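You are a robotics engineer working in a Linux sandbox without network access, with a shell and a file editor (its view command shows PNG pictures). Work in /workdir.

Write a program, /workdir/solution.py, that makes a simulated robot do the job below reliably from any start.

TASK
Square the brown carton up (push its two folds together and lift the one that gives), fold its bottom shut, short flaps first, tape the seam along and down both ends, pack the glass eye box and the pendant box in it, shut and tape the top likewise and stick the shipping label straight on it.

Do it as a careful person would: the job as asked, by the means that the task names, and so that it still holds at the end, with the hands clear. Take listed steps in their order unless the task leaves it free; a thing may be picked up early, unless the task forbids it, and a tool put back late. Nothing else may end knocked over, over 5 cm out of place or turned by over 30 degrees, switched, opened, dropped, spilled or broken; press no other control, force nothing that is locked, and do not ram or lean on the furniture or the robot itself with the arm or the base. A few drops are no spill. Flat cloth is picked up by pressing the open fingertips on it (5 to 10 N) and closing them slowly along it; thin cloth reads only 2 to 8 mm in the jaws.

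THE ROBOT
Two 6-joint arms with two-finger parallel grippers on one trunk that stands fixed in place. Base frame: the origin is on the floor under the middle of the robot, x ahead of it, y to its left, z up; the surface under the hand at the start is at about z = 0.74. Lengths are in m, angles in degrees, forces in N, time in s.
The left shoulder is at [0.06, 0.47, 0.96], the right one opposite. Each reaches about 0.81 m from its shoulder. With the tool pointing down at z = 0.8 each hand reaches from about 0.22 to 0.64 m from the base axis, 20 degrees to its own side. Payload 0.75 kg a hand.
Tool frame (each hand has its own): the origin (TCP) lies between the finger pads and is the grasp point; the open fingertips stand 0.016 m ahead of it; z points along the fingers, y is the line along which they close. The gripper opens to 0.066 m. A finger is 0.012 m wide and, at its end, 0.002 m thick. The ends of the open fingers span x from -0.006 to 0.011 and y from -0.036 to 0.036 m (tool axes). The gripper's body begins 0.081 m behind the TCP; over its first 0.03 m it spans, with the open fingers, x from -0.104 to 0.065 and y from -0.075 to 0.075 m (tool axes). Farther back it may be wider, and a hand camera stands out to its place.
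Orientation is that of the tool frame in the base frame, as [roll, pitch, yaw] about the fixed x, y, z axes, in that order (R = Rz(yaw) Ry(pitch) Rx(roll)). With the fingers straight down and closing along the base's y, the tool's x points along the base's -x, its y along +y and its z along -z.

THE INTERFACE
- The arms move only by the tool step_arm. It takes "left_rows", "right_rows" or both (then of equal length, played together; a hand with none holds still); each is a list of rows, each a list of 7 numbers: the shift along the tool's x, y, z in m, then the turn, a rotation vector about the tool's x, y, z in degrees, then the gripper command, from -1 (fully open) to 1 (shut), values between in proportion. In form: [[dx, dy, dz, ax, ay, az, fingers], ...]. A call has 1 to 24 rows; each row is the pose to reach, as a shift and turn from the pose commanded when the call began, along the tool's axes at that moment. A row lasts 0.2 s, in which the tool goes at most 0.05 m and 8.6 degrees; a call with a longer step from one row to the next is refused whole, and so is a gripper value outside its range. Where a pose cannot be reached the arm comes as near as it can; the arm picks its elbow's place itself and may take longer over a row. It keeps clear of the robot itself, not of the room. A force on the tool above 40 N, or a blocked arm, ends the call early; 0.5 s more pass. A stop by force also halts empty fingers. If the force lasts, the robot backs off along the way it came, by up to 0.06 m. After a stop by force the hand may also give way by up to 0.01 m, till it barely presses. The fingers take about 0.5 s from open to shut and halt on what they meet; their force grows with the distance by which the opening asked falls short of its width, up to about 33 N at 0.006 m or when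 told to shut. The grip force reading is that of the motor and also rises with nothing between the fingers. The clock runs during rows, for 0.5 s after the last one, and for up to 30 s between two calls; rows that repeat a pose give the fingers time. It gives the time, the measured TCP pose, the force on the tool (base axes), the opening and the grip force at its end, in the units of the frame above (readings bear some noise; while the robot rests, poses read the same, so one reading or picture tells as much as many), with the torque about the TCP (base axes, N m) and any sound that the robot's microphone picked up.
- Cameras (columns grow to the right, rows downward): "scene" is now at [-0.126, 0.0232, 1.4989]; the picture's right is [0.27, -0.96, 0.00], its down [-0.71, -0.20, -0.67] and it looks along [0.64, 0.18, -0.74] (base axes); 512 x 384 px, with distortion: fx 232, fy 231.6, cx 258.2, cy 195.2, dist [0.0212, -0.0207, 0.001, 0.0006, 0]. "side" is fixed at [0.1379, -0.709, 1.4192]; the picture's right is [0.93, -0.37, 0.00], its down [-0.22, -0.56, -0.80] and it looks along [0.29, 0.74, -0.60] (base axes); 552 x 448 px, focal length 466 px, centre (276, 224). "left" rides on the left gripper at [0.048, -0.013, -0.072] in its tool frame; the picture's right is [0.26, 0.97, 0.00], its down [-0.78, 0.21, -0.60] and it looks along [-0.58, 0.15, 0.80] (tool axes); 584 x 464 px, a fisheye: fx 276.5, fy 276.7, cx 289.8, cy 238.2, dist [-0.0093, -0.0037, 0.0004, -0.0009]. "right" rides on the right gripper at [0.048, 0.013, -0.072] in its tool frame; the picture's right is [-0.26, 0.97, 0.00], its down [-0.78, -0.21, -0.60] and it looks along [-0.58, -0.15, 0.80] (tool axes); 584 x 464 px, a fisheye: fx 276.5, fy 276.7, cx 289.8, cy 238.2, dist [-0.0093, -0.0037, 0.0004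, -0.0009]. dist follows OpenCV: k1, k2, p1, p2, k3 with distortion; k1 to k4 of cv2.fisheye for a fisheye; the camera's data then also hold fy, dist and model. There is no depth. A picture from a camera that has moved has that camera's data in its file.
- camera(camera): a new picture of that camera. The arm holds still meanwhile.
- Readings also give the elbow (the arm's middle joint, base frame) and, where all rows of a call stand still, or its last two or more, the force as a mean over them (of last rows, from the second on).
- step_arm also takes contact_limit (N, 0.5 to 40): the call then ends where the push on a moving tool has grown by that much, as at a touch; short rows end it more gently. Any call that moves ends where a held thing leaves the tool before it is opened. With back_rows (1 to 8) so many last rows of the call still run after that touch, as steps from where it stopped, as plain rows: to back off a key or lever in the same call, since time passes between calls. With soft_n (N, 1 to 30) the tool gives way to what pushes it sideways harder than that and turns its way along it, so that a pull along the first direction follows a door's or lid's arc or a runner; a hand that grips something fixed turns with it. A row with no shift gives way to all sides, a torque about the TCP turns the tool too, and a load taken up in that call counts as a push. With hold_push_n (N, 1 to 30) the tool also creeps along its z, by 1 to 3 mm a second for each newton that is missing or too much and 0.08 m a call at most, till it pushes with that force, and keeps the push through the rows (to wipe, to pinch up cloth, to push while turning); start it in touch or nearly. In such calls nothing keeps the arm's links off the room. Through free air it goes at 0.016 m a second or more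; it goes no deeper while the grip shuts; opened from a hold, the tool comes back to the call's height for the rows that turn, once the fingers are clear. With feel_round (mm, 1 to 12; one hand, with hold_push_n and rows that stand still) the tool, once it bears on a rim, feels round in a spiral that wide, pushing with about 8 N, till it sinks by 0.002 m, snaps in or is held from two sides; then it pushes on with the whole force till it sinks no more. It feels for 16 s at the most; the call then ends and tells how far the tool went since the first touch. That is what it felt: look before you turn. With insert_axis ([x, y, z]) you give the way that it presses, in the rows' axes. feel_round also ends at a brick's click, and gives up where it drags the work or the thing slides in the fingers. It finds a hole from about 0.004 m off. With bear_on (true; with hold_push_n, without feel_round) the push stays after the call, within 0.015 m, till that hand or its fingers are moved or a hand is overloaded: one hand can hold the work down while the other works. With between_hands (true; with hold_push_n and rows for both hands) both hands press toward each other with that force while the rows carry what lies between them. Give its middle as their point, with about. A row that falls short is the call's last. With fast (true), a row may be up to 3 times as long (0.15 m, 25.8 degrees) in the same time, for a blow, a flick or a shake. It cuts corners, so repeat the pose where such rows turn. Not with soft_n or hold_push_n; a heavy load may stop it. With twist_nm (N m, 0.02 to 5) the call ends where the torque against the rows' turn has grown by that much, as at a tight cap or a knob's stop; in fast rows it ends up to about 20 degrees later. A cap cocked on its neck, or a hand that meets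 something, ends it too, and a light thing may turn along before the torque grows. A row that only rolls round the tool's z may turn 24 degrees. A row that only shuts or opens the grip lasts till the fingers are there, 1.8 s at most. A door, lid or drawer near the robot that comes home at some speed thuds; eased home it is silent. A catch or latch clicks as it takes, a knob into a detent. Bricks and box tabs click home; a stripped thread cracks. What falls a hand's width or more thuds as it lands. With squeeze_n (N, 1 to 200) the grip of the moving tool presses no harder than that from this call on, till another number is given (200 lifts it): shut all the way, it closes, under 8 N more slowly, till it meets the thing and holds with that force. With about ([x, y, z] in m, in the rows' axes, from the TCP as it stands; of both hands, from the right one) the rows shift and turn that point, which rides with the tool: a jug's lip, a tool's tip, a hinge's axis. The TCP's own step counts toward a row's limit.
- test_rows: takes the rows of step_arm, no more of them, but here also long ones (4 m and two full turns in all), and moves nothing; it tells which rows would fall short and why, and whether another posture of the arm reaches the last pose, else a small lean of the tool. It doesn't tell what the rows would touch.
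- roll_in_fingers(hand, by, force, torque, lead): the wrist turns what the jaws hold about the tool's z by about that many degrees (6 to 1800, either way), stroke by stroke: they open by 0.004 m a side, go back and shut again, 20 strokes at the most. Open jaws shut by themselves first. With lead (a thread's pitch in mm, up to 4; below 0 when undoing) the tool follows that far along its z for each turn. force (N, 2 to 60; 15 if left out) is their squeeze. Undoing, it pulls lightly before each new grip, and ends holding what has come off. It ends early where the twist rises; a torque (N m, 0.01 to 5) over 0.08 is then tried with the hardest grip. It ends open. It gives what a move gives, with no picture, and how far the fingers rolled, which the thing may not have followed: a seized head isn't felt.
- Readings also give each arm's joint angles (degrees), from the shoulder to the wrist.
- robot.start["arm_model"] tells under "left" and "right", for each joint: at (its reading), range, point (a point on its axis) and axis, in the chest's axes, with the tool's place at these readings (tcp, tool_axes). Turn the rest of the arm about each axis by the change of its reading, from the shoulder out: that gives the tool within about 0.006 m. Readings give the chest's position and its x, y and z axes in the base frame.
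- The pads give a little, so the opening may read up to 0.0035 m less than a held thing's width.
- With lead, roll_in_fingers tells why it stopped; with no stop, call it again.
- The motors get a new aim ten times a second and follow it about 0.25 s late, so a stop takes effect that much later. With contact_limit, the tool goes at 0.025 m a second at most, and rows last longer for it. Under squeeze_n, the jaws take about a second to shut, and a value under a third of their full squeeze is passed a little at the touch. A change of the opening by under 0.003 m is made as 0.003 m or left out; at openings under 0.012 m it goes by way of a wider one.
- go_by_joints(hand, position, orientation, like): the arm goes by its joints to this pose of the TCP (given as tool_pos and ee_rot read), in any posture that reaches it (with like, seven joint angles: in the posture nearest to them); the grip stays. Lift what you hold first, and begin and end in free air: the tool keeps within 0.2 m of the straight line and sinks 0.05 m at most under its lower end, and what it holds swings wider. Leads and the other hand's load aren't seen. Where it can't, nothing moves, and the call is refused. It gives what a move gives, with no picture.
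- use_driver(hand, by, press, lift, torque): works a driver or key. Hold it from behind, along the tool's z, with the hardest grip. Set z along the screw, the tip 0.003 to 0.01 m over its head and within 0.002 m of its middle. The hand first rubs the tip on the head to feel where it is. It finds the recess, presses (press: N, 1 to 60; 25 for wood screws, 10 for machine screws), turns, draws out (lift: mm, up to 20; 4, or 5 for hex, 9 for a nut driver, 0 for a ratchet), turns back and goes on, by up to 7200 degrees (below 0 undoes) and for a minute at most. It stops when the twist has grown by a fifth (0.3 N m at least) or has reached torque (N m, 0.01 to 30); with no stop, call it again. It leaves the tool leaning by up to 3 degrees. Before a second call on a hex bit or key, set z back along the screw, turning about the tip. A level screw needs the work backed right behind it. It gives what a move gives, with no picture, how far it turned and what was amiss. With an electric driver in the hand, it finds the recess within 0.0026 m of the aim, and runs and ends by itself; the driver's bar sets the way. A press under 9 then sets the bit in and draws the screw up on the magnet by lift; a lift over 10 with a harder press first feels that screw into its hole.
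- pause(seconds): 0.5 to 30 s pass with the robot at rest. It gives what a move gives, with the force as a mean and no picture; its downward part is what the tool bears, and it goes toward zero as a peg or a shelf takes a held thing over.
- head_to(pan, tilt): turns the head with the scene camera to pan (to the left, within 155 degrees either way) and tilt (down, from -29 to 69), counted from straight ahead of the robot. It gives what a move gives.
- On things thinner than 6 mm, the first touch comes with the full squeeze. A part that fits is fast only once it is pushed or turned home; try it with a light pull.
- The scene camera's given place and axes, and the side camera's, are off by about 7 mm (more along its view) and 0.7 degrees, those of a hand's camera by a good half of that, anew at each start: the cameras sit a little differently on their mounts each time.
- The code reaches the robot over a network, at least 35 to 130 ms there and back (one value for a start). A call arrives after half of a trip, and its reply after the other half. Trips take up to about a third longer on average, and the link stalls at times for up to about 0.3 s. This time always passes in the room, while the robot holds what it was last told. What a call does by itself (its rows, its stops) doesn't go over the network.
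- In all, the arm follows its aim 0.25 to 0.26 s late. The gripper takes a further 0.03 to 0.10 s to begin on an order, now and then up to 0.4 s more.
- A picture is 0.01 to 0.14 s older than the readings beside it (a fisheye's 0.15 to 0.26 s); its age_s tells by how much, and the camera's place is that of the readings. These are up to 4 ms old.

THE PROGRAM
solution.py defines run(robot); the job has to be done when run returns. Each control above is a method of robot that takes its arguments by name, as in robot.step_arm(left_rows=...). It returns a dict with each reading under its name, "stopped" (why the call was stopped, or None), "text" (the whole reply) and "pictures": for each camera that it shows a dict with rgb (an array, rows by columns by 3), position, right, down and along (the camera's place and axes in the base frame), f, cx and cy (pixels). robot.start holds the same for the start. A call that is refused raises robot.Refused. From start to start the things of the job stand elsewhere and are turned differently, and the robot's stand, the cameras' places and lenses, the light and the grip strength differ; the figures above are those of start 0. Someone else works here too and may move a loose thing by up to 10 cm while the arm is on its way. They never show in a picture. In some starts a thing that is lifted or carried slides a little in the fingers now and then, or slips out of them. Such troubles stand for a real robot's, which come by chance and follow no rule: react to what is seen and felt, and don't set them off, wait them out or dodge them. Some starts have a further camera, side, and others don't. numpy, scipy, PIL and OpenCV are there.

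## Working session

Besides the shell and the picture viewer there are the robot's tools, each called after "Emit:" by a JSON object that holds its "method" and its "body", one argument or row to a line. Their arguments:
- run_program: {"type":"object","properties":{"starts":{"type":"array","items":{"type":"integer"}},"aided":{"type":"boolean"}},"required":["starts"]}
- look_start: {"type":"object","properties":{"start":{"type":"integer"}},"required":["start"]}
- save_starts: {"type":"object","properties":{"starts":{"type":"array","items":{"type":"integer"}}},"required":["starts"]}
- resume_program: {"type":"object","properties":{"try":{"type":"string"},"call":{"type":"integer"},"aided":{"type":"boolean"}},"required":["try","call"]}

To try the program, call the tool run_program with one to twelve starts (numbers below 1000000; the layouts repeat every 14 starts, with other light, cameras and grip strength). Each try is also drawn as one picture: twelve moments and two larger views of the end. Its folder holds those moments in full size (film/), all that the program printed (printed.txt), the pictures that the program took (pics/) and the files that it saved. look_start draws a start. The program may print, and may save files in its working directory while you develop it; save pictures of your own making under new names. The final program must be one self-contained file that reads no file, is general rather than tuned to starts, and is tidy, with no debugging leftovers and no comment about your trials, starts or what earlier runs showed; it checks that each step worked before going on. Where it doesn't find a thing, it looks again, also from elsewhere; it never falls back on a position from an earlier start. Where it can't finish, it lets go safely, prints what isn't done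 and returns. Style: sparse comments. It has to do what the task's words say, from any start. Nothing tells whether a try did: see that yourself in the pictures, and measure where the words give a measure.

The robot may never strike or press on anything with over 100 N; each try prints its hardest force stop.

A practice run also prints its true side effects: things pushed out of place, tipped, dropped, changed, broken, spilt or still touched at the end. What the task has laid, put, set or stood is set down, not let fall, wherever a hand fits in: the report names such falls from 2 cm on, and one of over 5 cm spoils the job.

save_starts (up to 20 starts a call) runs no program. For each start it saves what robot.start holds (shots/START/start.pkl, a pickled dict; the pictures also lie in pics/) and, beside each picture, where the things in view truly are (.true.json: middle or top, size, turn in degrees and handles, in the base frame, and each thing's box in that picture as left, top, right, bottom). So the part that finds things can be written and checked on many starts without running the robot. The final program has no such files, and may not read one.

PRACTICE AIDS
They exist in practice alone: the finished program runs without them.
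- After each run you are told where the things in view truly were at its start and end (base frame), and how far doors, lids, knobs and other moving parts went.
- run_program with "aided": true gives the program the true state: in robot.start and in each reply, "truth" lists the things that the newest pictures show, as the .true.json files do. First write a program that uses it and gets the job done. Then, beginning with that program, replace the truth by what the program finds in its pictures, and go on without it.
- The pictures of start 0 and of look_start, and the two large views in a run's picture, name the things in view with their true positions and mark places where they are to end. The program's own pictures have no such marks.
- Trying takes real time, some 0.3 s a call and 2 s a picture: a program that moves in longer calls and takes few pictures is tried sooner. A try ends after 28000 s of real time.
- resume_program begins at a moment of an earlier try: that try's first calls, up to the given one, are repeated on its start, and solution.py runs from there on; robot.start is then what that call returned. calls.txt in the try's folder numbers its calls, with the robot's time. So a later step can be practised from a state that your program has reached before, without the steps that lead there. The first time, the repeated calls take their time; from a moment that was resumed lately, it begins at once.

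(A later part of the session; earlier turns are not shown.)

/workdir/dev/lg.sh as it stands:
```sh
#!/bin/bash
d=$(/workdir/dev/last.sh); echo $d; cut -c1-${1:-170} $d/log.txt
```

```bash
cd /workdir/dev && cat core2.py core3.py e7.py e16.py e29.py; ls ../runs | tail -50 | tr '\n' ' '
```

```text
HU,HV,FL=0.1068,0.0938,0.094
# flap name -> (inward direction in carton frame, half distance, hinge drop, half width)
FLAP={'L':(X,HU,-0.004,0.090),'R':(-X,HU,-0.004,0.090),'F':(Y,HV,0,0.105),'K':(-Y,HV,0,0.105)}
def flapframe(c,az,n,th):
    d,half,drop,w=FLAP[n]; Q=rot(Z,az); a=np.cross(Z,d); B=rot(a,th)
    return c+Q@(-d*half+Z*drop), Q@B@Z, Q@B@d, Q@a   # hinge mid, along flap, inner normal, hinge axis
def panels(c,az,ang):
    out={}
    for n,th in ang.items():
        o,e,nn,a=flapframe(c,az,n,th); out[n]=(o+e*FL/2,np.c_[e,nn,a],(FL,0.0035,2*FLAP[n][3]))
        o,e,nn,a=flapframe(c,az,n,0); out[n+'w']=(o-e*0.09,np.c_[e,nn,a],(0.18,0.0035,2*FLAP[n][3]))
    return out
def ikp(h,p,R):
    q=ik(h,p,R)
    if q is None: return None
    f=q*[1,1,1,1,-1,1]; f[[3,5]]=(f[[3,5]]+360)%360-180
    return q if q[4]>0 else f
def qual(h,p,R):
    q=ikp(h,p,R)
    if q is None: return -99
    return min(margin(q),q[4]-10,q[2]-25)
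def clear(p,R,w,pan,skip=()):
    P=hand_points(p,R,w); return min((box_distance(P,*v).min(),k) for k,v in pan.items() if k not in skip)
def pinch(c,az,n,th,s,lam,flip,r=0.078):
    o,e,nn,a=flapframe(c,az,n,th); v=rot(Z,az)@(Y if n in 'LR' else X)
    z=-e*np.cos(np.radians(lam))+v*np.sin(np.radians(lam)); y=np.cross(v,e)*flip
    return o+e*r+v*s,frame(z,y)

def angles(b):
    g=lambda n,w: b.T['brown carton %s %s flap'%(n,w)]['now']
    w='bottom' if b.T['brown carton front bottom flap']['centre'][2]>b.T['brown carton front top flap']['centre'][2] else 'top'
    return dict(L=g('left',w),R=g('right',w),F=g('front',w),K=g('back',w))
def check(b,c,az,ang,tag=''):
    pan=panels(c,az,ang); out=[]
    for h in SIDE:
        P=hand_points(b.p[h],b.R[h],0.033*(1-b.g[h]))
        out+=[f'{h[0]}-{k}:{d*1000:.0f}' for k,v in pan.items() if (d:=box_distance(P,*v).min())<0.008]
    log('CHECK',tag,*out)
def press(c,az,n,th,r,s,R,g=1,off=0.003):
    o,e,nn,a=flapframe(c,az,n,th); side=rot(Z,az)@(Y if n in 'LR' else X)
    return tip(o+e*r+side*s-nn*off,R),R,g
def see(b,tag,cam='scene'):
    b.look(cam); b.show(tag); c,az,Q=cframe(b)
    if type(b.r).__name__=='Fake' and hasattr(b,'want'): c,az=b.want; Q=rot(Z,az)
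    log('   ',c,round(az)); return c,az,Q
def path(b,h,P,**kw):
    b.move(h,*P[0]); return b.play({h:P[1:]},**kw)
def fresh(robot,cal,calls,g,state=None):
    b=Bot(robot,cal,state); b.calls=calls
    for h,v in g.items():
        b.g[h]=v; b.raw[h]=(np.array(b.o[h+'_tool_pos']),rpy(b.o[h+'_ee_rot'])); b.p[h],b.R[h]=b.pos(h),b.ori(h)
    return b
def gunpose(b,Gi):
    if type(b.r).__name__=='Fake': return
    c,R=truegun(b,b.ori('right')@Gi); p,H=b.pos('right'),b.ori('right')
    log('   TCP in gun',(R.T@(p-c)*1000).round(),'tool z in gun',(R.T@H[:,2]).round(2),'y',(R.T@H[:,1]).round(2),'gun x',R[:,0].round(2),'z',R[:,2].round(2),'w',b.o['right_width'],b.o['right_gripper_force'])
def heard(b): return [l for l in b.o['text'].split('\n') if l.startswith('heard')]
GI=tool(0,38).T; G0=np.array([-0.1613,-0.0381,0.1233]); RR=0.011
def sounds(b): return ' '.join(heard(b))
def st(b,tag,gun=True):
    cc,az,QQ=see(b,tag)
    if gun:
        log('   roller',(QQ.T@(roller(b)-cc)*1000).round())
        if b.o['right_width']<0.01: raise RuntimeError('lost')
    return cc,az,QQ
def holder(b,c,az,tilt,z=-0.009):
    Q=rot(Z,az); R=Q@tool(0,tilt); b.move('left',tip(c+Q@[-0.08,0,z],R),R,-1,step=0.015)
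def piece(b,c,az,ds,end):
    Q=rot(Z,az); P=lambda u,z:c+Q@[u,-0.009,z]; be=88
    def roll(*pts,step=0.009): b.play({'right':rollpath(b,[(P(u,z),az,be) for u,z,be in pts],step)})
    b.move('right',*byroller(b,P(HU+0.05,0.03),az,be))
    for d in ds:
        b.move('right',*byroller(b,P(HU+0.025,-0.068),az,be))
        U=HU+RR-d; b.move('right',*byroller(b,P(U,-0.068),az,be),step=0.008); st(b,f'press {d}')
        roll((U,-0.068,be),(HU+RR-0.024,-0.03,be),step=0.012)
        if 'rip' in sounds(b): break
        b.move('right',*byroller(b,P(HU+0.025,-0.03),az,be))
    U=HU+RR-0.024
    roll((U,-0.03,be),(U,0.0,be),(HU+0.002,0.018,be),(HU-0.012,0.016,be),(HU-0.014,-0.004,be)); st(b,'over'); holder(b,c,az,45,-0.006)
    roll((HU-0.014,-0.004,be),(0.01,-0.004,be))
    b.by('left',Q@[-0.02,0,0.03]); b.by('left',Q@[-0.14,0,0.02])
    roll((0.01,-0.004,be),(end,-0.004,be+8)); st(b,'top')
    for be in (104,110,116,122):
        b.move('right',*byroller(b,P(end-(be-98)*0.0003,-0.004),az,be))
        if 'snap' in sounds(b): break
    b.by('right',[0,0,0.04]); b.move('right',*byroller(b,P(end,0.05),az,90)); st(b,'away')
def gunback(b,gc,yaw):
    G=rot(Z,yaw); R=tool(yaw,22); p=np.array(gc)+G@[-0.06,-0.014,0]; p[2]=0.765
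    b.move('right',[b.p['right'][0],-0.3,b.p['right'][2]]); jgo(b,right=([p[0]-0.05,p[1],1.08],R,1)); b.move('right',p+[-0.01,0,0.07]); b.reach('right',p,step=0.01); b.move('right',g=-0.6,hold=2); b.by('right',[0,0,0.13]); b.look('scene'); b.show('gun','red tape gun')
def gunpick(b):
    g=b.T['red tape gun']; gc=np.array(g['centre']); G=rot(Z,g['yaw']); R=tool(g['yaw'],26); p=gc+G@[-0.06,-0.014,0]
    jgo(b,right=([*p[:2],0.89],R,-0.6)); b.reach('right',[*p[:2],0.80]); b.reach('right',[*p[:2],0.765],step=0.01)
    b.move('right',g=1,hold=4); b.by('right',[0,0,0.04],step=0.008); b.by('right',[-0.05,0,0.28],step=0.025); b.G=(G0,GI)
def cage(c,az,half,gap,dz=-0.025,tilt=30):
    out={}
    for h,a in (('left',az),('right',az+180)):
        R=tool(a,tilt); out[h]=(tip(c-rot(Z,a)@X*(half+gap)+Z*dz,R),R,-1)
    return out
def shove(b,c0,a0,c1,a1,half,first=False):
    up=cage(c0,a0,half,0.02,0.015)
    if first: jgo(b,**up)
    else: b.go(**up)
    b.go(**cage(c0,a0,half,0.018)); b.go(step=0.01,**cage(c0,a0,half,0.001))
    n=int(max(abs(a1-a0)/4,np.linalg.norm(c1-c0)/0.012))+1
    P=[cage(c0+(c1-c0)*t,a0+(a1-a0)*t,half,0.001) for t in np.linspace(0,1,n+1)[1:]]; P+=P[-1:]
    b.play({h:[q[h] for q in P] for h in SIDE}); b.go(**cage(c1,a1,half,0.018)); b.go(**cage(c1,a1,half,0.02,0.015))
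wrap=lambda a,m=180:(a+m/2)%m-m/2
def seam(b,tag):
    c,az,Q=see(b,tag); return c,wrap(az+90)-90
def halfturn(b,rim):
    mid=np.array([0.365,-0.055,rim]); goal=np.array([0.39,-0.085,rim])
    c,az=seam(b,'t0'); c[2]=rim; n=rot(Z,-38)@X; c1=c+n*(n@(mid-c)); shove(b,c,az,c1,-38,HU,True); b.want=(c1,-38)
    c,az=seam(b,'t1'); c[2]=rim; shove(b,c,wrap(az)-90,mid,-38,HV); b.want=(mid,-128)
    c,az=seam(b,'t2'); c[2]=rim; shove(b,c,az,goal,-90,HU); b.want=(goal,-90)
    c,az=seam(b,'t3'); c[2]=rim; return c,az
def run(robot):
    b=Bot(robot,CAL[1],'/workdir/runs/011_start1/free.pkl'); b.show()
    T=b.T; L=np.array(T['brown carton left wall']['centre']); Rr=np.array(T['brown carton right wall']['centre'])
    c=(L+Rr)/2; yaw=T['brown carton']['yaw']+90
    def hands(c,yaw,ang,g,back=0,lean=0,bend=0,tilt=(72,72),up=0.05):
        out={}; Q=rot(Z,yaw)@rot(Y,ang)
        for (h,s),t in zip(SIDE.items(),tilt):
            F=Q@rot(X,lean); B=F@rot(Z,-s*bend); R=B@tool(0,t); out[h]=(c+F@[-0.039,0,up]+B@[-0.07,0,0]+Q@[0,s*0.1068,0]-back*R[:,2],R,g)
        return out
    jgo(b,**hands(c+[0,0,0.14],yaw,0,-0.6,0.07,12)); log(b.q("left"),b.q("right"))
    b.go(**hands(c,yaw,0,-0.6,0.06,12)); b.go(step=0.01,**hands(c,yaw,0,-0.6,0,12)); b.look('scene'); b.show('touch')
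    b.go(hold=4,**hands(c,yaw,0,1,0,12)); b.look('scene'); b.show('pinch')
    c=c+[0,0.019,0.003]; b.go(step=0.005,turn=2,**hands(c,yaw,0,1)); b.look('scene'); b.show('square')
    b.save('pinch')
    goal=np.array([0.38,-0.07,0]); P=[]
    for t in np.linspace(0,1,5)[1:]: P.append(hands(c+[0,0,0.025*t],yaw,0,1))
    for t in np.linspace(0,1,25)[1:]:
        a=np.radians(90*t); p=c*(1-t)+goal*t; p[2]=0.74+0.02+0.137*np.sin(a)+0.095*np.cos(a)
        P.append(hands(p,yaw,90*t,1,bend=42*min(1,1.5*t)))
    b.play({h:[q[h] for q in P] for h in SIDE}); b.look('scene'); b.show('up','brown carton'); log(b.q("left"),b.q("right"))
    p[2]=0.875; b.go(step=0.005,**hands(p,yaw,90,1,bend=42)); b.look('scene'); b.show('down','brown carton')
    b.save('down')
    b.go(hold=3,**hands(p,yaw,90,-0.6,bend=25)); b.go(**hands(p,yaw,90,-0.6,0,bend=25,tilt=(100,125),up=0)); b.look('scene'); b.show('free','brown carton')
    b.go(hold=4,**hands(p,yaw,90,1,0,bend=15,tilt=(100,125),up=0))
    b.play({h:[hands(p+[0.03*t,0,0.008],yaw+(50-yaw)*t,90,1,0,bend=15,tilt=(100,125),up=0)[h] for t in np.linspace(0,1,20)] for h in SIDE})
    p=p+[0.03,0,0]
    b.go(hold=3,**hands(p,50,90,1,0,bend=0,tilt=(100,125),up=0)); b.go(hold=3,**hands(p,50,90,-0.6,0,bend=0,tilt=(100,125),up=0)); b.look('scene'); b.show('yawed','brown carton')
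    b.save('stood')
def run(robot):
    b=Bot(robot,CAL[1],'/workdir/runs/025_start1/down.pkl'); c,az,Q=cframe(b); c[2]=0.919
    b.want=(np.array([0.39,-0.085,0.919]),-88)
    def both(c,az,tl,tr,g,gl=(0.03,0),gr=(0.04,36)):
        return dict(left=(*pinch(c,az,'L',tl,*gl,-1),g),right=(*pinch(c,az,'R',tr,*gr,-1),g))
    b.go(hold=2,**both(c,az,-30,-30,-0.5,(0.05,-18),(0.05,-18))); b.go(**both(c,az,-22,-22,-0.5)); b.go(hold=4,**both(c,az,-22,-22,1))
    c,az=b.want; b.go(step=0.01,**both(c+Z*0.004,az,-28,-22,1)); b.go(**both(c-Z*0.002,az,-30,-22,1)); Q=rot(Z,az)
    b.play({'right':[both(c,az,-30,t,1)['right'] for t in [*np.linspace(-22,46,14),*np.linspace(46,22,6)]]}); b.move('right',g=-0.6,hold=2); b.by('right',-0.06*b.R['right'][:,2]); c,az,Q=see(b,'pre'); V=-0.016
    Rr=lambda t:Q@rot(Y,15*(95-t)/75)@tool(90,1+12*(95-t)/75)
    b.move('right',*press(c,az,'R',22,0.13,V,Rr(20),g=-0.6,off=0.04))
    path(b,'right',[press(c,az,'R',t,0.07,V,Rr(t)) for t in np.linspace(0,95,14)]); c,az,Q=see(b,'R90')
    b.move('left',*pinch(c,az,'L',-21,0.03,0,-1),-0.6,hold=2); b.by('left',-0.05*b.R['left'][:,2]+[0,0.02,0]); c,az,Q=see(b,'Lfree')
    Rl=Q@tool(0,48); b.move('left',*press(c,az,'L',-21,0.13,V,Rl,off=0.03))
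    path(b,'left',[press(c,az,'L',t,0.075-0.025*max(0,t/95),V+0.008,Rl) for t in np.linspace(-42,95,18)]); c,az,Q=see(b,'L90')
    b.save('short'); P=[]; p0=Q.T@(tipof(b,'right')-c); log(p0)
    for t in np.linspace(0,1,8):
        R=Q@rot(Y,7*np.sin(np.pi*t)**0.5)@tool(90,1+11*t); w=0.066*t
        P.append((tip(c+Q@[0.036,V,-0.008],R)-R[:,1]*np.sign(R[:,1]@Q[:,0])*w/2,R,1-2*t))
    path(b,'right',P+[P[-1]]*2)
    b.by('left',Q@[-0.04,0,0.03]); b.by('left',Q@[-0.04,0,0.04]); c,az,Q=see(b,'straddle')
    RK=lambda t:Q@rot(X,-8*(90-t)/90)@tool(0,45+8*(90-t)/90)
    b.move('left',*press(c,az,'K',-25,0.068,-0.135,RK(0)))
    path(b,'left',[press(c,az,'K',t,0.065,-0.075,RK(t)) for t in np.linspace(-25,93,18)]); c,az,Q=see(b,'K90'); b.save('K')
    R=Q@tool(90,3); b.by('right',Q@[0.04,0,0.03])
    b.move('right',tip(c+Q@[0.04,0.05,0.025],R),R); b.move('right',tip(c+Q@[0.04,0.05,-0.007],R),R,step=0.01); b.by('left',Q@[-0.065,0,0.06]); c,az,Q=see(b,'pressed')
    RF=lambda t:Q@rot(X,15*(90-t)/90)@tool(0,42)
    b.move('left',*press(c,az,'F',-25,0.07,-0.135,RF(0)))
    path(b,'left',[press(c,az,'F',t,0.07,-0.07,RF(max(t,0))) for t in np.linspace(-25,94,18)]); c,az,Q=see(b,'F90'); b.save('F')
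    P=[]
    for t in np.linspace(0,1,8):
        R=Q@rot(X,8*np.sin(np.pi*t)**0.5)@tool(0,42); w=0.066*t
        P.append((tip(c+Q@[-0.07,-0.025-0.008*t,-0.008],R)+R[:,1]*np.sign(R[:,1]@Q[:,1])*w/2,R,1-2*t))
    path(b,'left',P+[P[-1]]*2); b.by('right',Q@[0.06,-0.04,0.07]); see(b,'held'); b.save('held')
def run(robot):
    if type(robot).__name__=='Fake': return
    rng=np.random.default_rng(0); o=robot.start; D=[]; cmd={}; q={}
    for h in SIDE:
        t=o['clock']; p=np.array(o[h+'_tool_pos']).round(3); e=np.array(o[h+'_ee_rot'])
        o=robot.go_by_joints(hand=h,position=list(p),orientation=list(e),like=list(o[h+'_joint angles'])); cmd[h]=(p,rpy(e)); q[h]=ik(h,*cmd[h])
        log(h,o['clock']-t,o['stopped'],(o[h+'_tool_pos']-p)*1000,np.delete(o[h+'_joint angles'],2)-q[h])
    log(o['text'])
    for k in range(26):
        tg={}
        for h in SIDE:
            while 1:
                p=np.array([rng.uniform(0.25,0.6),SIDE[h]*rng.uniform(0.14,0.5),rng.uniform(0.92,1.15)]); R=tool(rng.uniform(-40,40)-40*SIDE[h],rng.uniform(0,60),rng.uniform(-40,40))
                if k%2: p=cmd[h][0]+rng.normal(0,0.015,3); R=cmd[h][1]
                z=ik(h,p,R)
                if z is not None and margin(z)>10 and z[4]>15 and z[2]>25 and abs(z[3])<100 and p[2]>0.9 and p[1]*SIDE[h]>0.13: break
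            tg[h]=z
        n=int(max(np.abs(tg[h]-q[h]).max() for h in SIDE)/3.2)+1
        for i in range(0,n,24):
            rows={}
            for h in SIDE:
                P=[fk(h,q[h]+(tg[h]-q[h])*j/n)[:2] for j in range(i+1,min(n,i+24)+1)]; p0,R0=cmd[h]
                rows[h+'_rows']=[[*(R0.T@(p-p0)),*rv(R0.T@R),-1] for p,R in P]; cmd[h]=P[-1]
            o=robot.step_arm(**rows)
            if o['stopped']: log(k,o['stopped'])
        for h in SIDE: D.append((h,q[h],tg[h],np.delete(o[h+'_joint angles'],2),np.array(o[h+'_tool_pos']),rpy(o[h+'_ee_rot']),o[h+'_ft_force'])); q[h]=tg[h]
    pickle.dump(D,open('sag.pkl','wb'))
    h='right'
    for z in ([20,0,120,0,10,10],[20,0,120,0,-10,10]):
        p,R,_,_=fk(h,z); t=o['clock']; o=robot.go_by_joints(hand=h,position=list(p),orientation=list(Rot.from_matrix(R).as_euler('xyz',degrees=True)),like=list(np.insert(z,2,0).astype(float))); log(o['clock']-t,o['stopped'],o[h+'_joint angles'])
    P=[fk(h,np.array([20,0,120,-3*j,-10-3*j,10]))[:2] for j in range(1,12)]
    o=robot.step_arm(right_rows=[[*(R.T@(a-p)),*rv(R.T@B),-1] for a,B in P]); log(o['stopped'],o[h+'_joint angles'])
    log(robot.test_rows(right_rows=[[0,0,0.01,0,0,0,-1]]))
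003_start1 003_start3 004_start0 005_start0 006_start1 007_start1 008_start1 009_start1 010_start1 011_start1 012_start1 013_start1 014_start1 015_start1 016_start1 017_start1 018_start1 019_start1 020_start1 021_start1 022_start1 023_start1 024_start1 025_start1 026_start1 027_start1 028_start1 029_start1 030_start1 031_start1 032_start1 033_start1 034_start1 035_start1 036_start1 037_start1 038_start1 039_start1 040_start1 041_start1 042_start1 043_start1 044_start1 045_start1 046_start1 047_start1 048_start1 049_start1 050_start0 050_start3 
```

```bash
cd /workdir/dev && cat cam.py fit0.py e1.py ../tmp/c.py; sed -n '/^def run/,$p' ../runs/011_start1/solution.py; nproc; free -g; python3 -c "import mujoco" ; python3 -c "import cv2,scipy;print(cv2.__version__,scipy.__version__)"
```

```text
import numpy as np, json, cv2, pickle, os
from PIL import Image
from scipy.spatial.transform import Rotation as Rot
def load(path):
    d=json.load(open(path.replace('.png','.json')))
    d={k:(np.array(v,float) if isinstance(v,list) else v) for k,v in d.items()}
    d['rgb']=np.array(Image.open(path).convert('RGB'))
    return d
def axes(c):
    A=np.c_[c['right'],c['down'],c['along']]
    u,_,v=np.linalg.svd(A); return u@v
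def project(c,P,R=None,t=None):
    R=axes(c) if R is None else R; t=c['position'] if t is None else t
    q=(np.asarray(P,float)-t)@R
    x,y,z=q[...,0],q[...,1],q[...,2]
    m=c.get('model'); k=c.get('dist')
    if m=='fisheye':
        r=np.hypot(x,y)+1e-12; th=np.arctan2(r,z); t2=th*th
        td=th*(1+t2*(k[0]+t2*(k[1]+t2*(k[2]+t2*k[3]))))
        a,b=x/r*td,y/r*td
    else:
        a,b=x/z,y/z
        if m=='radial':
            r2=a*a+b*b; s=1+r2*(k[0]+r2*(k[1]+r2*k[4]))
            a,b=a*s+2*k[2]*a*b+k[3]*(r2+2*a*a), b*s+k[2]*(r2+2*b*b)+2*k[3]*a*b
    return np.stack([c['f']*a+c['cx'],c.get('fy',c['f'])*b+c['cy']],-1)
def ray(c,uv,R=None):
    R=axes(c) if R is None else R
    uv=np.asarray(uv,float)
    a=(uv[...,0]-c['cx'])/c['f']; b=(uv[...,1]-c['cy'])/c.get('fy',c['f'])
    m=c.get('model'); k=c.get('dist')
    if m=='fisheye':
        td=np.hypot(a,b)+1e-12; th=td.copy()
        for _ in range(8):
            t2=th*th; th=td/(1+t2*(k[0]+t2*(k[1]+t2*(k[2]+t2*k[3]))))
        d=np.stack([np.sin(th)*a/td,np.sin(th)*b/td,np.cos(th)],-1)
    else:
        x,y=a,b
        if m=='radial':
            for _ in range(8):
                r2=x*x+y*y; s=1+r2*(k[0]+r2*(k[1]+r2*k[4]))
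                x,y=(a-2*k[2]*x*y-k[3]*(r2+2*x*x))/s,(b-k[2]*(r2+2*y*y)-2*k[3]*x*y)/s
        d=np.stack([x,y,np.ones_like(x)],-1); d/=np.linalg.norm(d,axis=-1,keepdims=True)
    return d@R.T
def onplane(c,uv,z,R=None,t=None):
    t=c['position'] if t is None else t
    d=ray(c,uv,R); return t+d*((z-t[2])/d[...,2])[...,None]
def ortho(c,o,u,v,nu,nv,res,R=None,t=None):
    U,V=np.meshgrid(np.arange(nu)*res,np.arange(nv)*res)
    P=np.array(o)+U[...,None]*np.array(u)+V[...,None]*np.array(v)
    m=project(c,P,R,t).astype(np.float32)
    return cv2.remap(c['rgb'],m[...,0],m[...,1],cv2.INTER_CUBIC)
def truth(s):
    T={}
    for c in ['scene','side','right','left']:
        p=f'/workdir/shots/{s}/pics/000_{c}.true.json'
        if os.path.exists(p):
            for t in json.load(open(p))['things']: T[t['name']]=t
    return T
import sys; sys.path.insert(0,'/workdir/dev')
from cam import *
from core0 import *
from scipy.ndimage import map_coordinates, gaussian_filter1d
L,W,H,T,FL=0.21,0.184,0.086,0.0035,0.094
def panels(theta=90,bot=(0,0,0,0),top=(0,0,0,0)):
    # order front, left, back, right ; frame: x right->left, y front->back, z bottom->top, origin box centre when square
    d=np.array([-np.cos(np.radians(theta)),np.sin(np.radians(theta)),0])
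    a=np.array([-L/2,-W/2,0]); b=np.array([L/2,-W/2,0])
    C=[a,b,b+W*d,a+W*d]; out=[]
    for i in range(4):
        p,q=C[i],C[(i+1)%4]; e=unit(q-p); n=np.cross(e,Z); ln=np.linalg.norm(q-p); m=(p+q)/2+n*T/2
        out.append((m,np.c_[e,Z,n],np.array([ln/2,H/2,T/2])))
        for s,ang in((-1,bot[i]),(1,top[i])):
            u=s*Z*np.cos(np.radians(ang))-n*np.sin(np.radians(ang))
            h=m+s*Z*(H/2-(0.004 if i%2 else 0))
            out.append((h+u*FL/2,np.c_[e,u,np.cross(e,u)],np.array([ln/2-0.003,FL/2,T/2])))
    return out
def place(B,R,t): return [(R@c+t,R@A,h) for c,A,h in B]
def cast(B,o,d):
    best=np.full(len(d),np.inf); ident=np.full(len(d),-1)
    for i,(c,A,h) in enumerate(B):
        oo=(o-c)@A; dd=d@A; dd=np.where(np.abs(dd)<1e-9,1e-9,dd)
        t1=(-h-oo)/dd; t2=(h-oo)/dd; lo=np.minimum(t1,t2); hi=np.maximum(t1,t2).min(1); tn=lo.max(1)
        ok=(tn<hi)&(tn>0)&(tn<best); best[ok]=tn[ok]; ident[ok]=i
    return ident,best
def samples(B,step=0.01):
    out=[]
    for i,(c,A,h) in enumerate(B):
        for k in range(3):
            n=int(2*h[k]/step)
            if n<1: continue
            for s1 in(-1,1):
                for s2 in(-1,1):
                    for t in (np.arange(n)+0.5)/n*2-1:
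                        l=np.zeros(3); l[k]=t; l[(k+1)%3]=s1; l[(k+2)%3]=s2
                        out.append((i,k,*l))
    return np.array(out)
def points(B,S):
    c=np.array([b[0] for b in B]);A=np.array([b[1] for b in B]);h=np.array([b[2] for b in B]); i=S[:,0].astype(int)
    return c[i]+np.einsum('nij,nj->ni',A[i],h[i]*S[:,2:]), A[i,:,S[:,1].astype(int)]
def brown(rgb):
    f=cv2.GaussianBlur(rgb.astype(np.float32),(0,0),0.7)
    return (f[...,0]-f[...,2])/(f.sum(2)+20), f.mean(2)
def outline(c,R,t,B,S):
    P,D=points(B,S); uv=project(c,P,R,t); tg=project(c,P+D*1e-3,R,t)-uv; tg/=np.linalg.norm(tg,axis=1,keepdims=True)+1e-9
    n=np.c_[-tg[:,1],tg[:,0]]
    a,_=cast(B,t,ray(c,uv+0.3*n,R)); b,_=cast(B,t,ray(c,uv-0.3*n,R))
    n[a>=0]*=-1
    far,_=cast(B,t,ray(c,uv+6*n,R))
    h,w=c['rgb'].shape[:2]
    ok=((a<0)!=(b<0))&(far<0)&(uv[:,0]>3)&(uv[:,0]<w-4)&(uv[:,1]>3)&(uv[:,1]<h-4)
    return ok,uv,n
def measure(c,uv,n,rng):
    if 'br' not in c: c['br'],c['lum']=brown(c['rgb'])
    s=np.arange(-rng-4,rng+4.1,0.5); g=uv[:,None]+n[:,None]*s[None,:,None]
    f=map_coordinates(c['br'],[g[...,1],g[...,0]],order=1,mode='nearest'); l=map_coordinates(c['lum'],[g[...,1],g[...,0]],order=1,mode='nearest')
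    d=-gaussian_filter1d(f,2,axis=1,order=1)*2
    from scipy.ndimage import minimum_filter1d
    d[minimum_filter1d(l,13,axis=1)<45]=0
    d[:,:8]=0;d[:,-8:]=0
    k=d.argmax(1); i=np.arange(len(k)); k=np.clip(k,1,len(s)-2)
    y0,y1,y2=d[i,k-1],d[i,k],d[i,k+1]
    off=s[k]+0.5*np.clip(0.5*(y0-y2)/(y0-2*y1+y2-1e-9),-1,1)
    return off,(y1>0.02)&(y0>0)&(y2>0)
def flat_pose(T_):
    c=T_['brown carton']; ex=-rot(Z,c['yaw'])@X
    R=np.c_[ex,Z,np.cross(ex,Z)]
    return R,np.array([*c['centre'][:2],0.74+T+W/2])
def pnp(c,B,pivot,x=None,ranges=(40,30,20,12,8,5,3,3)):
    from scipy.optimize import least_squares
    S=samples(B); P,_=points(B,S); R0=axes(c); t0=c['position']
    def cam(x):
        Q=Rot.from_rotvec(x[:3],degrees=True).as_matrix(); return Q@R0, pivot+Q@(t0-pivot)+x[3:]/1000
    x=np.zeros(6) if x is None else x
    for r in ranges:
        ok,uv,n=outline(c,*cam(x),B,S); uv,n,Q=uv[ok],n[ok],P[ok]
        off,good=measure(c,uv,n,r); tgt=(uv+n*off[:,None])[good]; n=n[good]; Q=Q[good]
        f=lambda x:np.r_[((project(c,Q,*cam(x))-tgt)*n).sum(1),x[:3]/10,x[3:]/(3 if r>10 else 30)]
        sol=least_squares(f,x,loss='cauchy',f_scale=max(r/6,0.5)); x=sol.x
    res=f(x)[:-6]; cov=np.linalg.inv(sol.jac.T@sol.jac)
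    return x,len(res),np.median(np.abs(res)),np.sqrt(np.diag(cov))*0.5,cam(x)
def run(robot):
    import os
    print(os.getcwd(), os.path.exists('/workdir/dev/core0.py'))
    b=Bot(robot); b.v=False
    T=b.truth(); c=np.array(T['brown carton']['centre']); a=T['brown carton']['yaw']
    c=c+rot(Z,a)@[0.092,0,0]
    rng=np.random.default_rng(1); data=[]
    b.go(left=([0.3,0.35,1.05],DOWN),right=([0.3,-0.35,1.05],DOWN))
    data.append(('scene',b.look('scene'),b.o))
    for h in ('right','left'):
        s=SIDE[h]; k=0
        while k<16:
            tilt=rng.uniform(0,75); az=rng.uniform(-30,120)*-s; roll=rng.uniform(-150,150)
            R=rot(Z,az)@rot(Y,-tilt)@DOWN@rot(Z,roll)
            al=R@[-0.58,0.15*s,0.8]
            if al[2]>-0.55: continue
            cam=c-al*rng.uniform(0.25,0.36)+rng.normal(0,0.04,3)
            p=cam-R@[0.048,-0.013*s,-0.072]
            q=ik(h,p,R)
            if margin(q)<8 or p[2]<0.90 or p[0]>0.55 or p[0]<0.25 or abs(q[4])<15 or abs(q[3])>100: continue
            # check straight path
            ok=True; qq=b.q(h)
            for pp,RR,g in b.line(h,p,R,-1,30):
                q2=ik(h,pp,RR,qq)
                if margin(q2)<3 or np.abs(q2-qq).max()>20: ok=False;break
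                qq=q2
            if not ok: continue
            b.move(h,p,R,hold=1); k+=1
            data.append((h,b.look(h),{k_:v for k_,v in b.o.items() if k_ not in('truth','pictures')},p,R))
            print(h,qq.round(0),b.q(h),((b.pos(h)-p)*1000).round(1),rv(b.ori(h)@R.T).round(1))
        b.move(h,b.p[h]+[0,0,0.03])
        robot.go_by_joints(hand=h,position=[0.3,0.35*s,1.05],orientation=[180,0,180],like=[30,0,0,90,0,90,30])
    pickle.dump((T,data),open('cal.pkl','wb'))
import sys; sys.path.insert(0,'/workdir/dev')
from fit0 import *
np.set_printoptions(precision=1,suppress=True,linewidth=200)
allr=pickle.load(open('/workdir/tmp/cal_res.pkl','rb'))
def jac(h,q):
    p,R,e,w=fk(h,q); J=np.zeros((6,6))
    for i in range(6):
        q2=q.copy(); q2[i]+=0.01; p2,R2,_,_=fk(h,q2); J[:3,i]=rv(R2@R.T)/0.01; J[3:,i]=(p2-p)*1000/0.01
    return J,p,R,e,w
cal={}
for s,res in allr.items():
    for hand in ('right','left'):
        A=[];y=[]
        for h,q,x,sd,n,r in res:
            if h!=hand or r>0.4 or sd[3:].max()>2: continue
            J,p,R,e,w=jac(h,q); c=R@[0.048,-0.013*SIDE[h],-0.072]
            M=np.zeros((6,6)); M[:3,:3]=R; M[3:,3:]=R
            for k in range(3): M[3:,k]=np.cross(R[:,k],-c)*np.radians(1)*1000
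            A.append(np.hstack([J,M,np.r_[np.zeros((3,3)),np.eye(3)]])); y.append(x)
        pr=np.array([5]*6+[0.4]*3+[4]*3+[10]*3)
        A=np.array(A);y=np.array(y);w=np.ones(len(y)); Wt=np.array([1/0.3]*3+[1/1.3]*3)
        for it in range(15):
            WW=w[:,None]*Wt
            sol=np.linalg.lstsq(np.r_[(A*WW[...,None]).reshape(-1,15),np.diag(1/pr)],np.r_[(y*WW).ravel(),np.zeros(15)],rcond=None)[0]
            r=(A@sol-y); w=1/np.sqrt(1+((r*Wt)**2).mean(1)/2)
        print(s,hand,sol,w.min())
        cal.setdefault(s,{})[hand]=sol
pickle.dump(cal,open('/workdir/dev/cal.pkl','wb'))
def run(robot):
    b=Bot(robot,CAL[1],'/workdir/runs/009_start1/over.pkl'); b.show()
    for i in range(3): b.pause(30)
    b.look('scene'); b.show('held')
    b.by('right',[0,-0.02,0.04],step=0.005); b.look('scene'); b.show('rel')
    b.by('right',[0,-0.10,0.04],step=0.005); b.look('scene'); b.show('rel')
    b.by('right',[0,-0.05,0.04],step=0.005); b.look('scene'); b.show('rel')
    b.pause(30); b.look('side'); b.show('rel')
    b.save('free')
2
               total        used        free      shared  buff/cache   available
Mem:               3           0           3           0           0           3
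Swap:              0           0           0
4.12.0 1.16.1
```

View /workdir/start0/pics/000_scene.png

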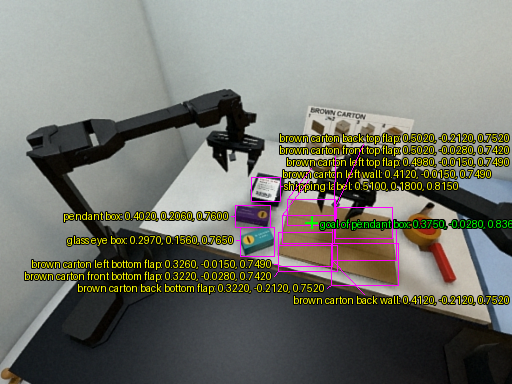

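View /workdir/start0/pics/000_side.png

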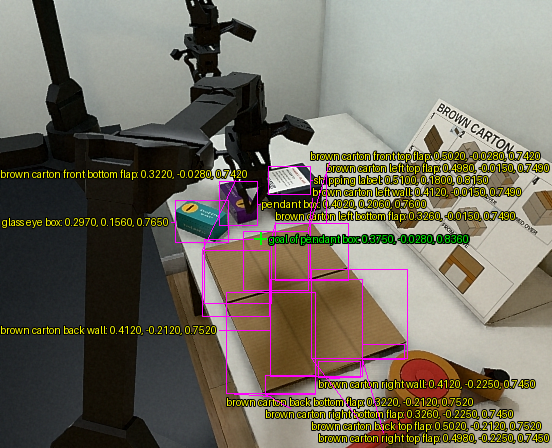

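```bash
cd /workdir && for r in 007 008 009; do echo == $r; sed -n '/^def run/,$p' runs/${r}_start1/solution.py; done; cat runs/009_start1/log.txt | tail -20; cat dev/mont.py dev/l2.sh; ls runs/034_start1 runs/034_start1/pics | head -30; python3 -c "import mujoco; print(mujoco.__version__)"; cat shots/0/pics/000_scene.true.json | tr -d ' \n' | cut -c1-3000
```

```text
== 007
def run(robot):
    b=Bot(robot,CAL[1]); b.show()
    c=b.T['brown carton']; a=c['yaw']+90; Q=rot(Z,a); o=np.array([*c['centre'][:2],0.74])
    P=lambda x,y,z:o+Q@[x,y,z]
    RL=Q@tool(-90,45); RR=Q@tool(90,20)
    b.go(left=(tip(P(0,0.105+0.016,0.1),RL),RL,1),right=(tip(P(0,-0.289-0.016,0.1),RR),RR,-0.2))
    for h,y,R in (('left',0.121,RL),('right',-0.305,RR)):
        b.reach(h,tip(P(0,y,0.022),R),tol=0.003)
        b.by(h,[0,0,-0.04],step=0.003,contact_limit=6); log(tipof(b,h)); b.by(h,[0,0,0.002])
    b.look('left','right')
    b.save('down')
    b.by('left',Q@[0,-0.014,0],step=0.005)
    b.by('right',Q@[0,0.04,0.001],step=0.003,contact_limit=8); b.look('scene'); b.show(); log(tipof(b,'left'),tipof(b,'right'))
    b.save('touch')
    for k in range(4):
        b.by('right',Q@[0,0.003,0.006],step=0.003); b.look('scene'); b.show()
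    for th0 in (8,28,48,68):
        path=[(tip(P(0,-0.105-0.174*np.cos(np.radians(t))+0.006*np.sin(np.radians(t)),0.174*np.sin(np.radians(t))+0.006),RR),RR,-0.2) for t in np.linspace(th0,th0+20,8)]
        b.play({'right':path}); b.look('side'); b.show(th0)
    b.save('up')
    b.by('right',Q@[0,-0.1,0],step=0.01); b.look('side'); b.show('rel')
    b.pause(3); b.look('side'); b.show('rel')
== 008
def run(robot):
    b=Bot(robot,CAL[1],'/workdir/runs/007_start1/touch.pkl'); b.show()
    c=b.T['brown carton']; a=c['yaw']+90; Q=rot(Z,a); o=np.array([*c['centre'][:2],0.74])
    P=lambda x,y,z:o+Q@[x,y,z]
    RR=b.R['right']
    for k in range(2):
        b.by('right',Q@[0,0.007,0.0],step=0.003); log(b.F('left'))
    for k in range(3):
        b.by('right',Q@[0,0.001,0.008],step=0.003); b.look('scene'); b.show(); log(b.F('left'))
    for th0 in (8,28,48,68):
        path=[(tip(P(0,-0.105-0.170*np.cos(np.radians(t))-0.004*np.sin(np.radians(t)),0.170*np.sin(np.radians(t))+0.004),RR),RR,-0.2) for t in np.linspace(th0,th0+20,8)]
        b.play({'right':path}); b.look('side'); b.show(th0)
    b.save('up')
    b.by('right',Q@[0,-0.1,0],step=0.01); b.look('side'); b.show('rel')
    b.pause(3); b.look('side'); b.show('rel')
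== 009
def run(robot):
    b=Bot(robot,CAL[1],'/workdir/runs/008_start1/up.pkl'); b.show()
    c=b.T['brown carton']; a=c['yaw']+90; Q=rot(Z,a); o=np.array([*c['centre'][:2],0.74])
    P=lambda x,y,z:o+Q@[x,y,z]
    RR=b.R['right']
    b.by('right',[0,0,0.004])
    b.by('left',[0,0.07,0.03]); b.look('scene'); b.show()
    b.by('left',[0,0.05,0.1])
    for th0 in (88,98,108,118):
        path=[(tip(P(0,-0.105-0.177*np.cos(np.radians(t))-0.004*np.sin(np.radians(t)),0.177*np.sin(np.radians(t))+0.004),RR),RR,-0.2) for t in np.linspace(th0,th0+10,5)]
        b.play({'right':path}); b.look('side'); b.show(th0)
    b.save('over')
    b.by('right',Q@[0,-0.02,0.04],step=0.01); b.look('side'); b.show('rel')
    b.by('right',Q@[0,-0.1,0.04],step=0.01); b.look('side'); b.show('rel')
    b.pause(3); b.look('scene'); b.show('rel')
TRUTH 30  ([0.398, 0.001, 0.742], -90.0, 0) lb=-0 fb=0 kb=0 rb=-0 lt=0 ft=0 kt=0 rt=-0 lw=85 kw=95 rw=85
31 35 r [ 0.393 -0.123  0.934] e [11 -8 11] [ 1 -1 -2] F [ 2 -2  8] w 39.5
32 37 l [0.387 0.177 0.788] e [ 1  5 -3] [0 1 1] F [ 4 -2 -3] w 0.0
TRUTH 33  ([0.398, 0.0, 0.742], -90.0, 0) lb=-0 fb=0 kb=0 rb=-0 lt=0 ft=0 kt=0 rt=-0 lw=85 kw=95 rw=85
34 38 l [0.387 0.227 0.888] e [ 2  5 -3] [0 1 1] F [ 4 -1 -3] w 0.0
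35 40 r [ 0.398 -0.086  0.935] e [ 7 -4 10] [ 1  0 -1] F [-2 -4  7] w 39.9
TRUTH 36 88 ([0.398, 0.0, 0.742], -90.0, 0) lb=-0 fb=0 kb=0 rb=-0 lt=0 ft=0 kt=0 rt=-0 lw=97 kw=83 rw=97
37 41 r [ 0.398 -0.056  0.928] e [ 6 -2 11] [ 1 -1 -1] F [-2 -2  6] w 39.9
TRUTH 38 98 ([0.398, 0.0, 0.742], -90.0, 0) lb=-0 fb=0 kb=0 rb=-0 lt=0 ft=0 kt=0 rt=-0 lw=107 kw=73 rw=107
39 43 r [ 0.398 -0.028  0.916] e [ 1 -3  2] [0 0 0] F [-3 -4  1] w 39.9
TRUTH 40 108 ([0.395, -0.002, 0.742], -90.0, 0) lb=-0 fb=0 kb=0 rb=-0 lt=0 ft=0 kt=0 rt=-0 lw=120 kw=60 rw=120
41 45 r [ 0.398 -0.001  0.899] e [ 2 -5  0] [0 0 0] F [-3 -5 -1] w 40.3
TRUTH 42 118 ([0.394, 0.0, 0.742], -88.0, 0) lb=-0 fb=0 kb=0 rb=-0 lt=1 ft=0 kt=0 rt=-0 lw=129 kw=51 rw=129
SAVED over call 42
43 47 r [ 0.398 -0.021  0.939] e [ 2 -4 -6] [0 0 0] F [4 4 1] w 39.9
TRUTH 44 rel ([0.394, 0.001, 0.742], -88.0, 0) lb=-0 fb=0 kb=0 rb=-0 lt=1 ft=0 kt=0 rt=-0 lw=116 kw=64 rw=116
45 50 r [ 0.398 -0.121  0.979] e [ 2 -4 -4] [0 0 0] F [4 3 0] w 39.9
TRUTH 46 rel ([0.394, 0.001, 0.742], -88.0, 0) lb=-0 fb=0 kb=0 rb=-0 lt=1 ft=0 kt=0 rt=-0 lw=54 kw=126 rw=54
TRUTH 48 rel ([0.394, 0.001, 0.742], -88.0, 0) lb=-0 fb=0 kb=0 rb=-0 lt=1 ft=0 kt=0 rt=-0 lw=54 kw=126 rw=54
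#!/usr/bin/env python3
import sys,glob,os
from PIL import Image, ImageDraw
# usage: mont.py out cols scale files...
out,cols,scale=sys.argv[1],int(sys.argv[2]),float(sys.argv[3])
fs=sys.argv[4:]
ims=[]
for f in fs:
    crop=None
    if '@' in f: f,c=f.split('@'); crop=tuple(map(int,c.split(',')))
    im=Image.open(f).convert('RGB')
    if crop: im=im.crop(crop)
    im=im.resize((int(im.width*scale),int(im.height*scale)),Image.LANCZOS)
    ImageDraw.Draw(im).text((4,4),os.path.basename(f),fill=(255,0,0))
    ims.append(im)
w=max(i.width for i in ims);h=max(i.height for i in ims)
W=Image.new('RGB',(w*min(cols,len(ims)),h*((len(ims)+cols-1)//cols)))
for i,im in enumerate(ims): W.paste(im,((i%cols)*w,(i//cols)*h))
W.save(out)
#!/bin/bash
/workdir/dev/lg.sh ${1:-130} | grep -vE "^    \[" | sed 's/lb=.*fb/fb/;s/rb=.*//'
runs/034_start1:
F.pkl
K.pkl
calls.txt
film
film.png
held.pkl
log.txt
pics
printed.txt
short.pkl
solution.py

runs/034_start1/pics:
092_scene.json
092_scene.png
102_scene.json
102_scene.png
106_scene.json
106_scene.png
109_scene.json
109_scene.png
113_scene.json
113_scene.png
118_scene.json
118_scene.png
122_scene.json
122_scene.png
127_scene.json
127_scene.png
3.10.0
{"time_s":0.0,"things":[{"name":"browncarton","centre":[0.412,-0.028,0.742],"size":[0.21,0.086,0.004],"yaw":-90.0,"tilt":0,"foot_top_z":[0.74,0.743]},{"name":"glasseyebox","centre":[0.297,0.156,0.765],"size":[0.11,0.055,0.05],"yaw":-52.0,"tilt":0,"foot_top_z":[0.74,0.79],"box":[240,227,274,256]},{"name":"browncartoninside","top":[0.375,-0.028,0.836],"size":[0.198,0.173],"yaw":-90.0},{"name":"pendantbox","centre":[0.402,0.206,0.76],"size":[0.13,0.052,0.04],"yaw":94.0,"tilt":0,"foot_top_z":[0.74,0.78],"box":[235,205,270,227]},{"name":"shippinglabel","centre":[0.51,0.18,0.815],"size":[0.092,0.114,0.0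],"yaw":-90.0,"tilt":0,"foot_top_z":[0.814,0.816],"box":[251,177,280,201]},{"name":"browncartonleftbottomflap","centre":[0.326,-0.015,0.749],"handles":[[0.287,-0.045,0.75]],"moves":"turns","axis":[0.0,-1.0,0.03],"pivot":[0.373,-0.015,0.749],"now":0.0,"shut_open":[90.0,0.0],"box":[278,232,332,266]},{"name":"browncartonfrontbottomflap","centre":[0.322,-0.028,0.742],"handles":[[0.283,0.006,0.742]],"moves":"turns","axis":[0.0,1.0,0.0],"pivot":[0.369,-0.028,0.742],"now":0.0,"shut_open":[90.0,0.0],"box":[278,245,337,271]},{"name":"browncartonleftwall","centre":[0.412,-0.015,0.749],"moves":"turns","axis":[-1.0,0.0,0.0],"pivot":[0.412,-0.107,0.75],"now":2.0,"shut_open":[90.0,0.0],"box":[282,215,334,243]},{"name":"browncartonbackbottomflap","centre":[0.322,-0.212,0.752],"handles":[[0.283,-0.246,0.752]],"moves":"turns","axis":[0.0,-1.0,0.0],"pivot":[0.369,-0.212,0.752],"now":0.0,"shut_open":[90.0,0.0],"box":[331,243,398,285]},{"name":"browncartonbackwall","centre":[0.412,-0.212,0.752],"moves":"turns","axis":[-1.0,0.0,0.0],"pivot":[0.412,-0.317,0.75],"now":178.0,"shut_open":[90.0,0.0],"box":[332,224,396,260]},{"name":"browncartonrightbottomflap","centre":[0.326,-0.225,0.745],"handles":[[0.287,-0.195,0.744]],"moves":"turns","axis":[0.0,1.0,-0.03],"pivot":[0.373,-0.225,0.745],"now":-0.0,"shut_open":[90.0,0.0]},{"name":"browncartonlefttopflap","centre":[0.498,-0.015,0.749],"handles":[[0.537,-0.015,0.749]],"moves":"turns","axis":[0.0,1.0,-0.03],"pivot":[0.451,-0.015,0.749],"now":0.0,"shut_open":[90.0,0.0],"box":[287,199,335,225]},{"name":"browncartonfronttopflap","centre":[0.502,-0.028,0.742],"handles":[[0.541,-0.028,0.742]],"moves":"turns","axis":[0.0,-1.0,0.0],"pivot":[0.455,-0.028,0.742],"now":0.0,"shut_open":[90.0,0.0],"box":[334,208,336,224]},{"name":"browncartonrightwall","centre":[0.412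,-0.225,0.745],"moves":"turns","axis":[-1.0,0.0,0.0],"pivot":[0.412,-0.133,0.743],"now":2.0,"shut_open":[90.0,0.0]},{"name":"browncartonbacktopflap","centre":[0.502,-0.212,0.752],"handles":[[0.541,-0.212,0.752]],"moves":"turns","axis":[0.0,1.0,0.0],"pivot":[0.455,-0.212,0.752],"now":0.0,"shut_open":[90.0,0.0],"box":[335,207,392,238]},{"name":"browncartonrighttopflap","centre":[0.498,-0.225,0.745],"handles":[[0.537,-0.225,0.745]],"moves":"turns","axis":[0.0,-1.0,0.03],"pivot":[0.451,-0.225,0.745],"now":-0.0,"shut_open":[90.0,0.0]}]}
```

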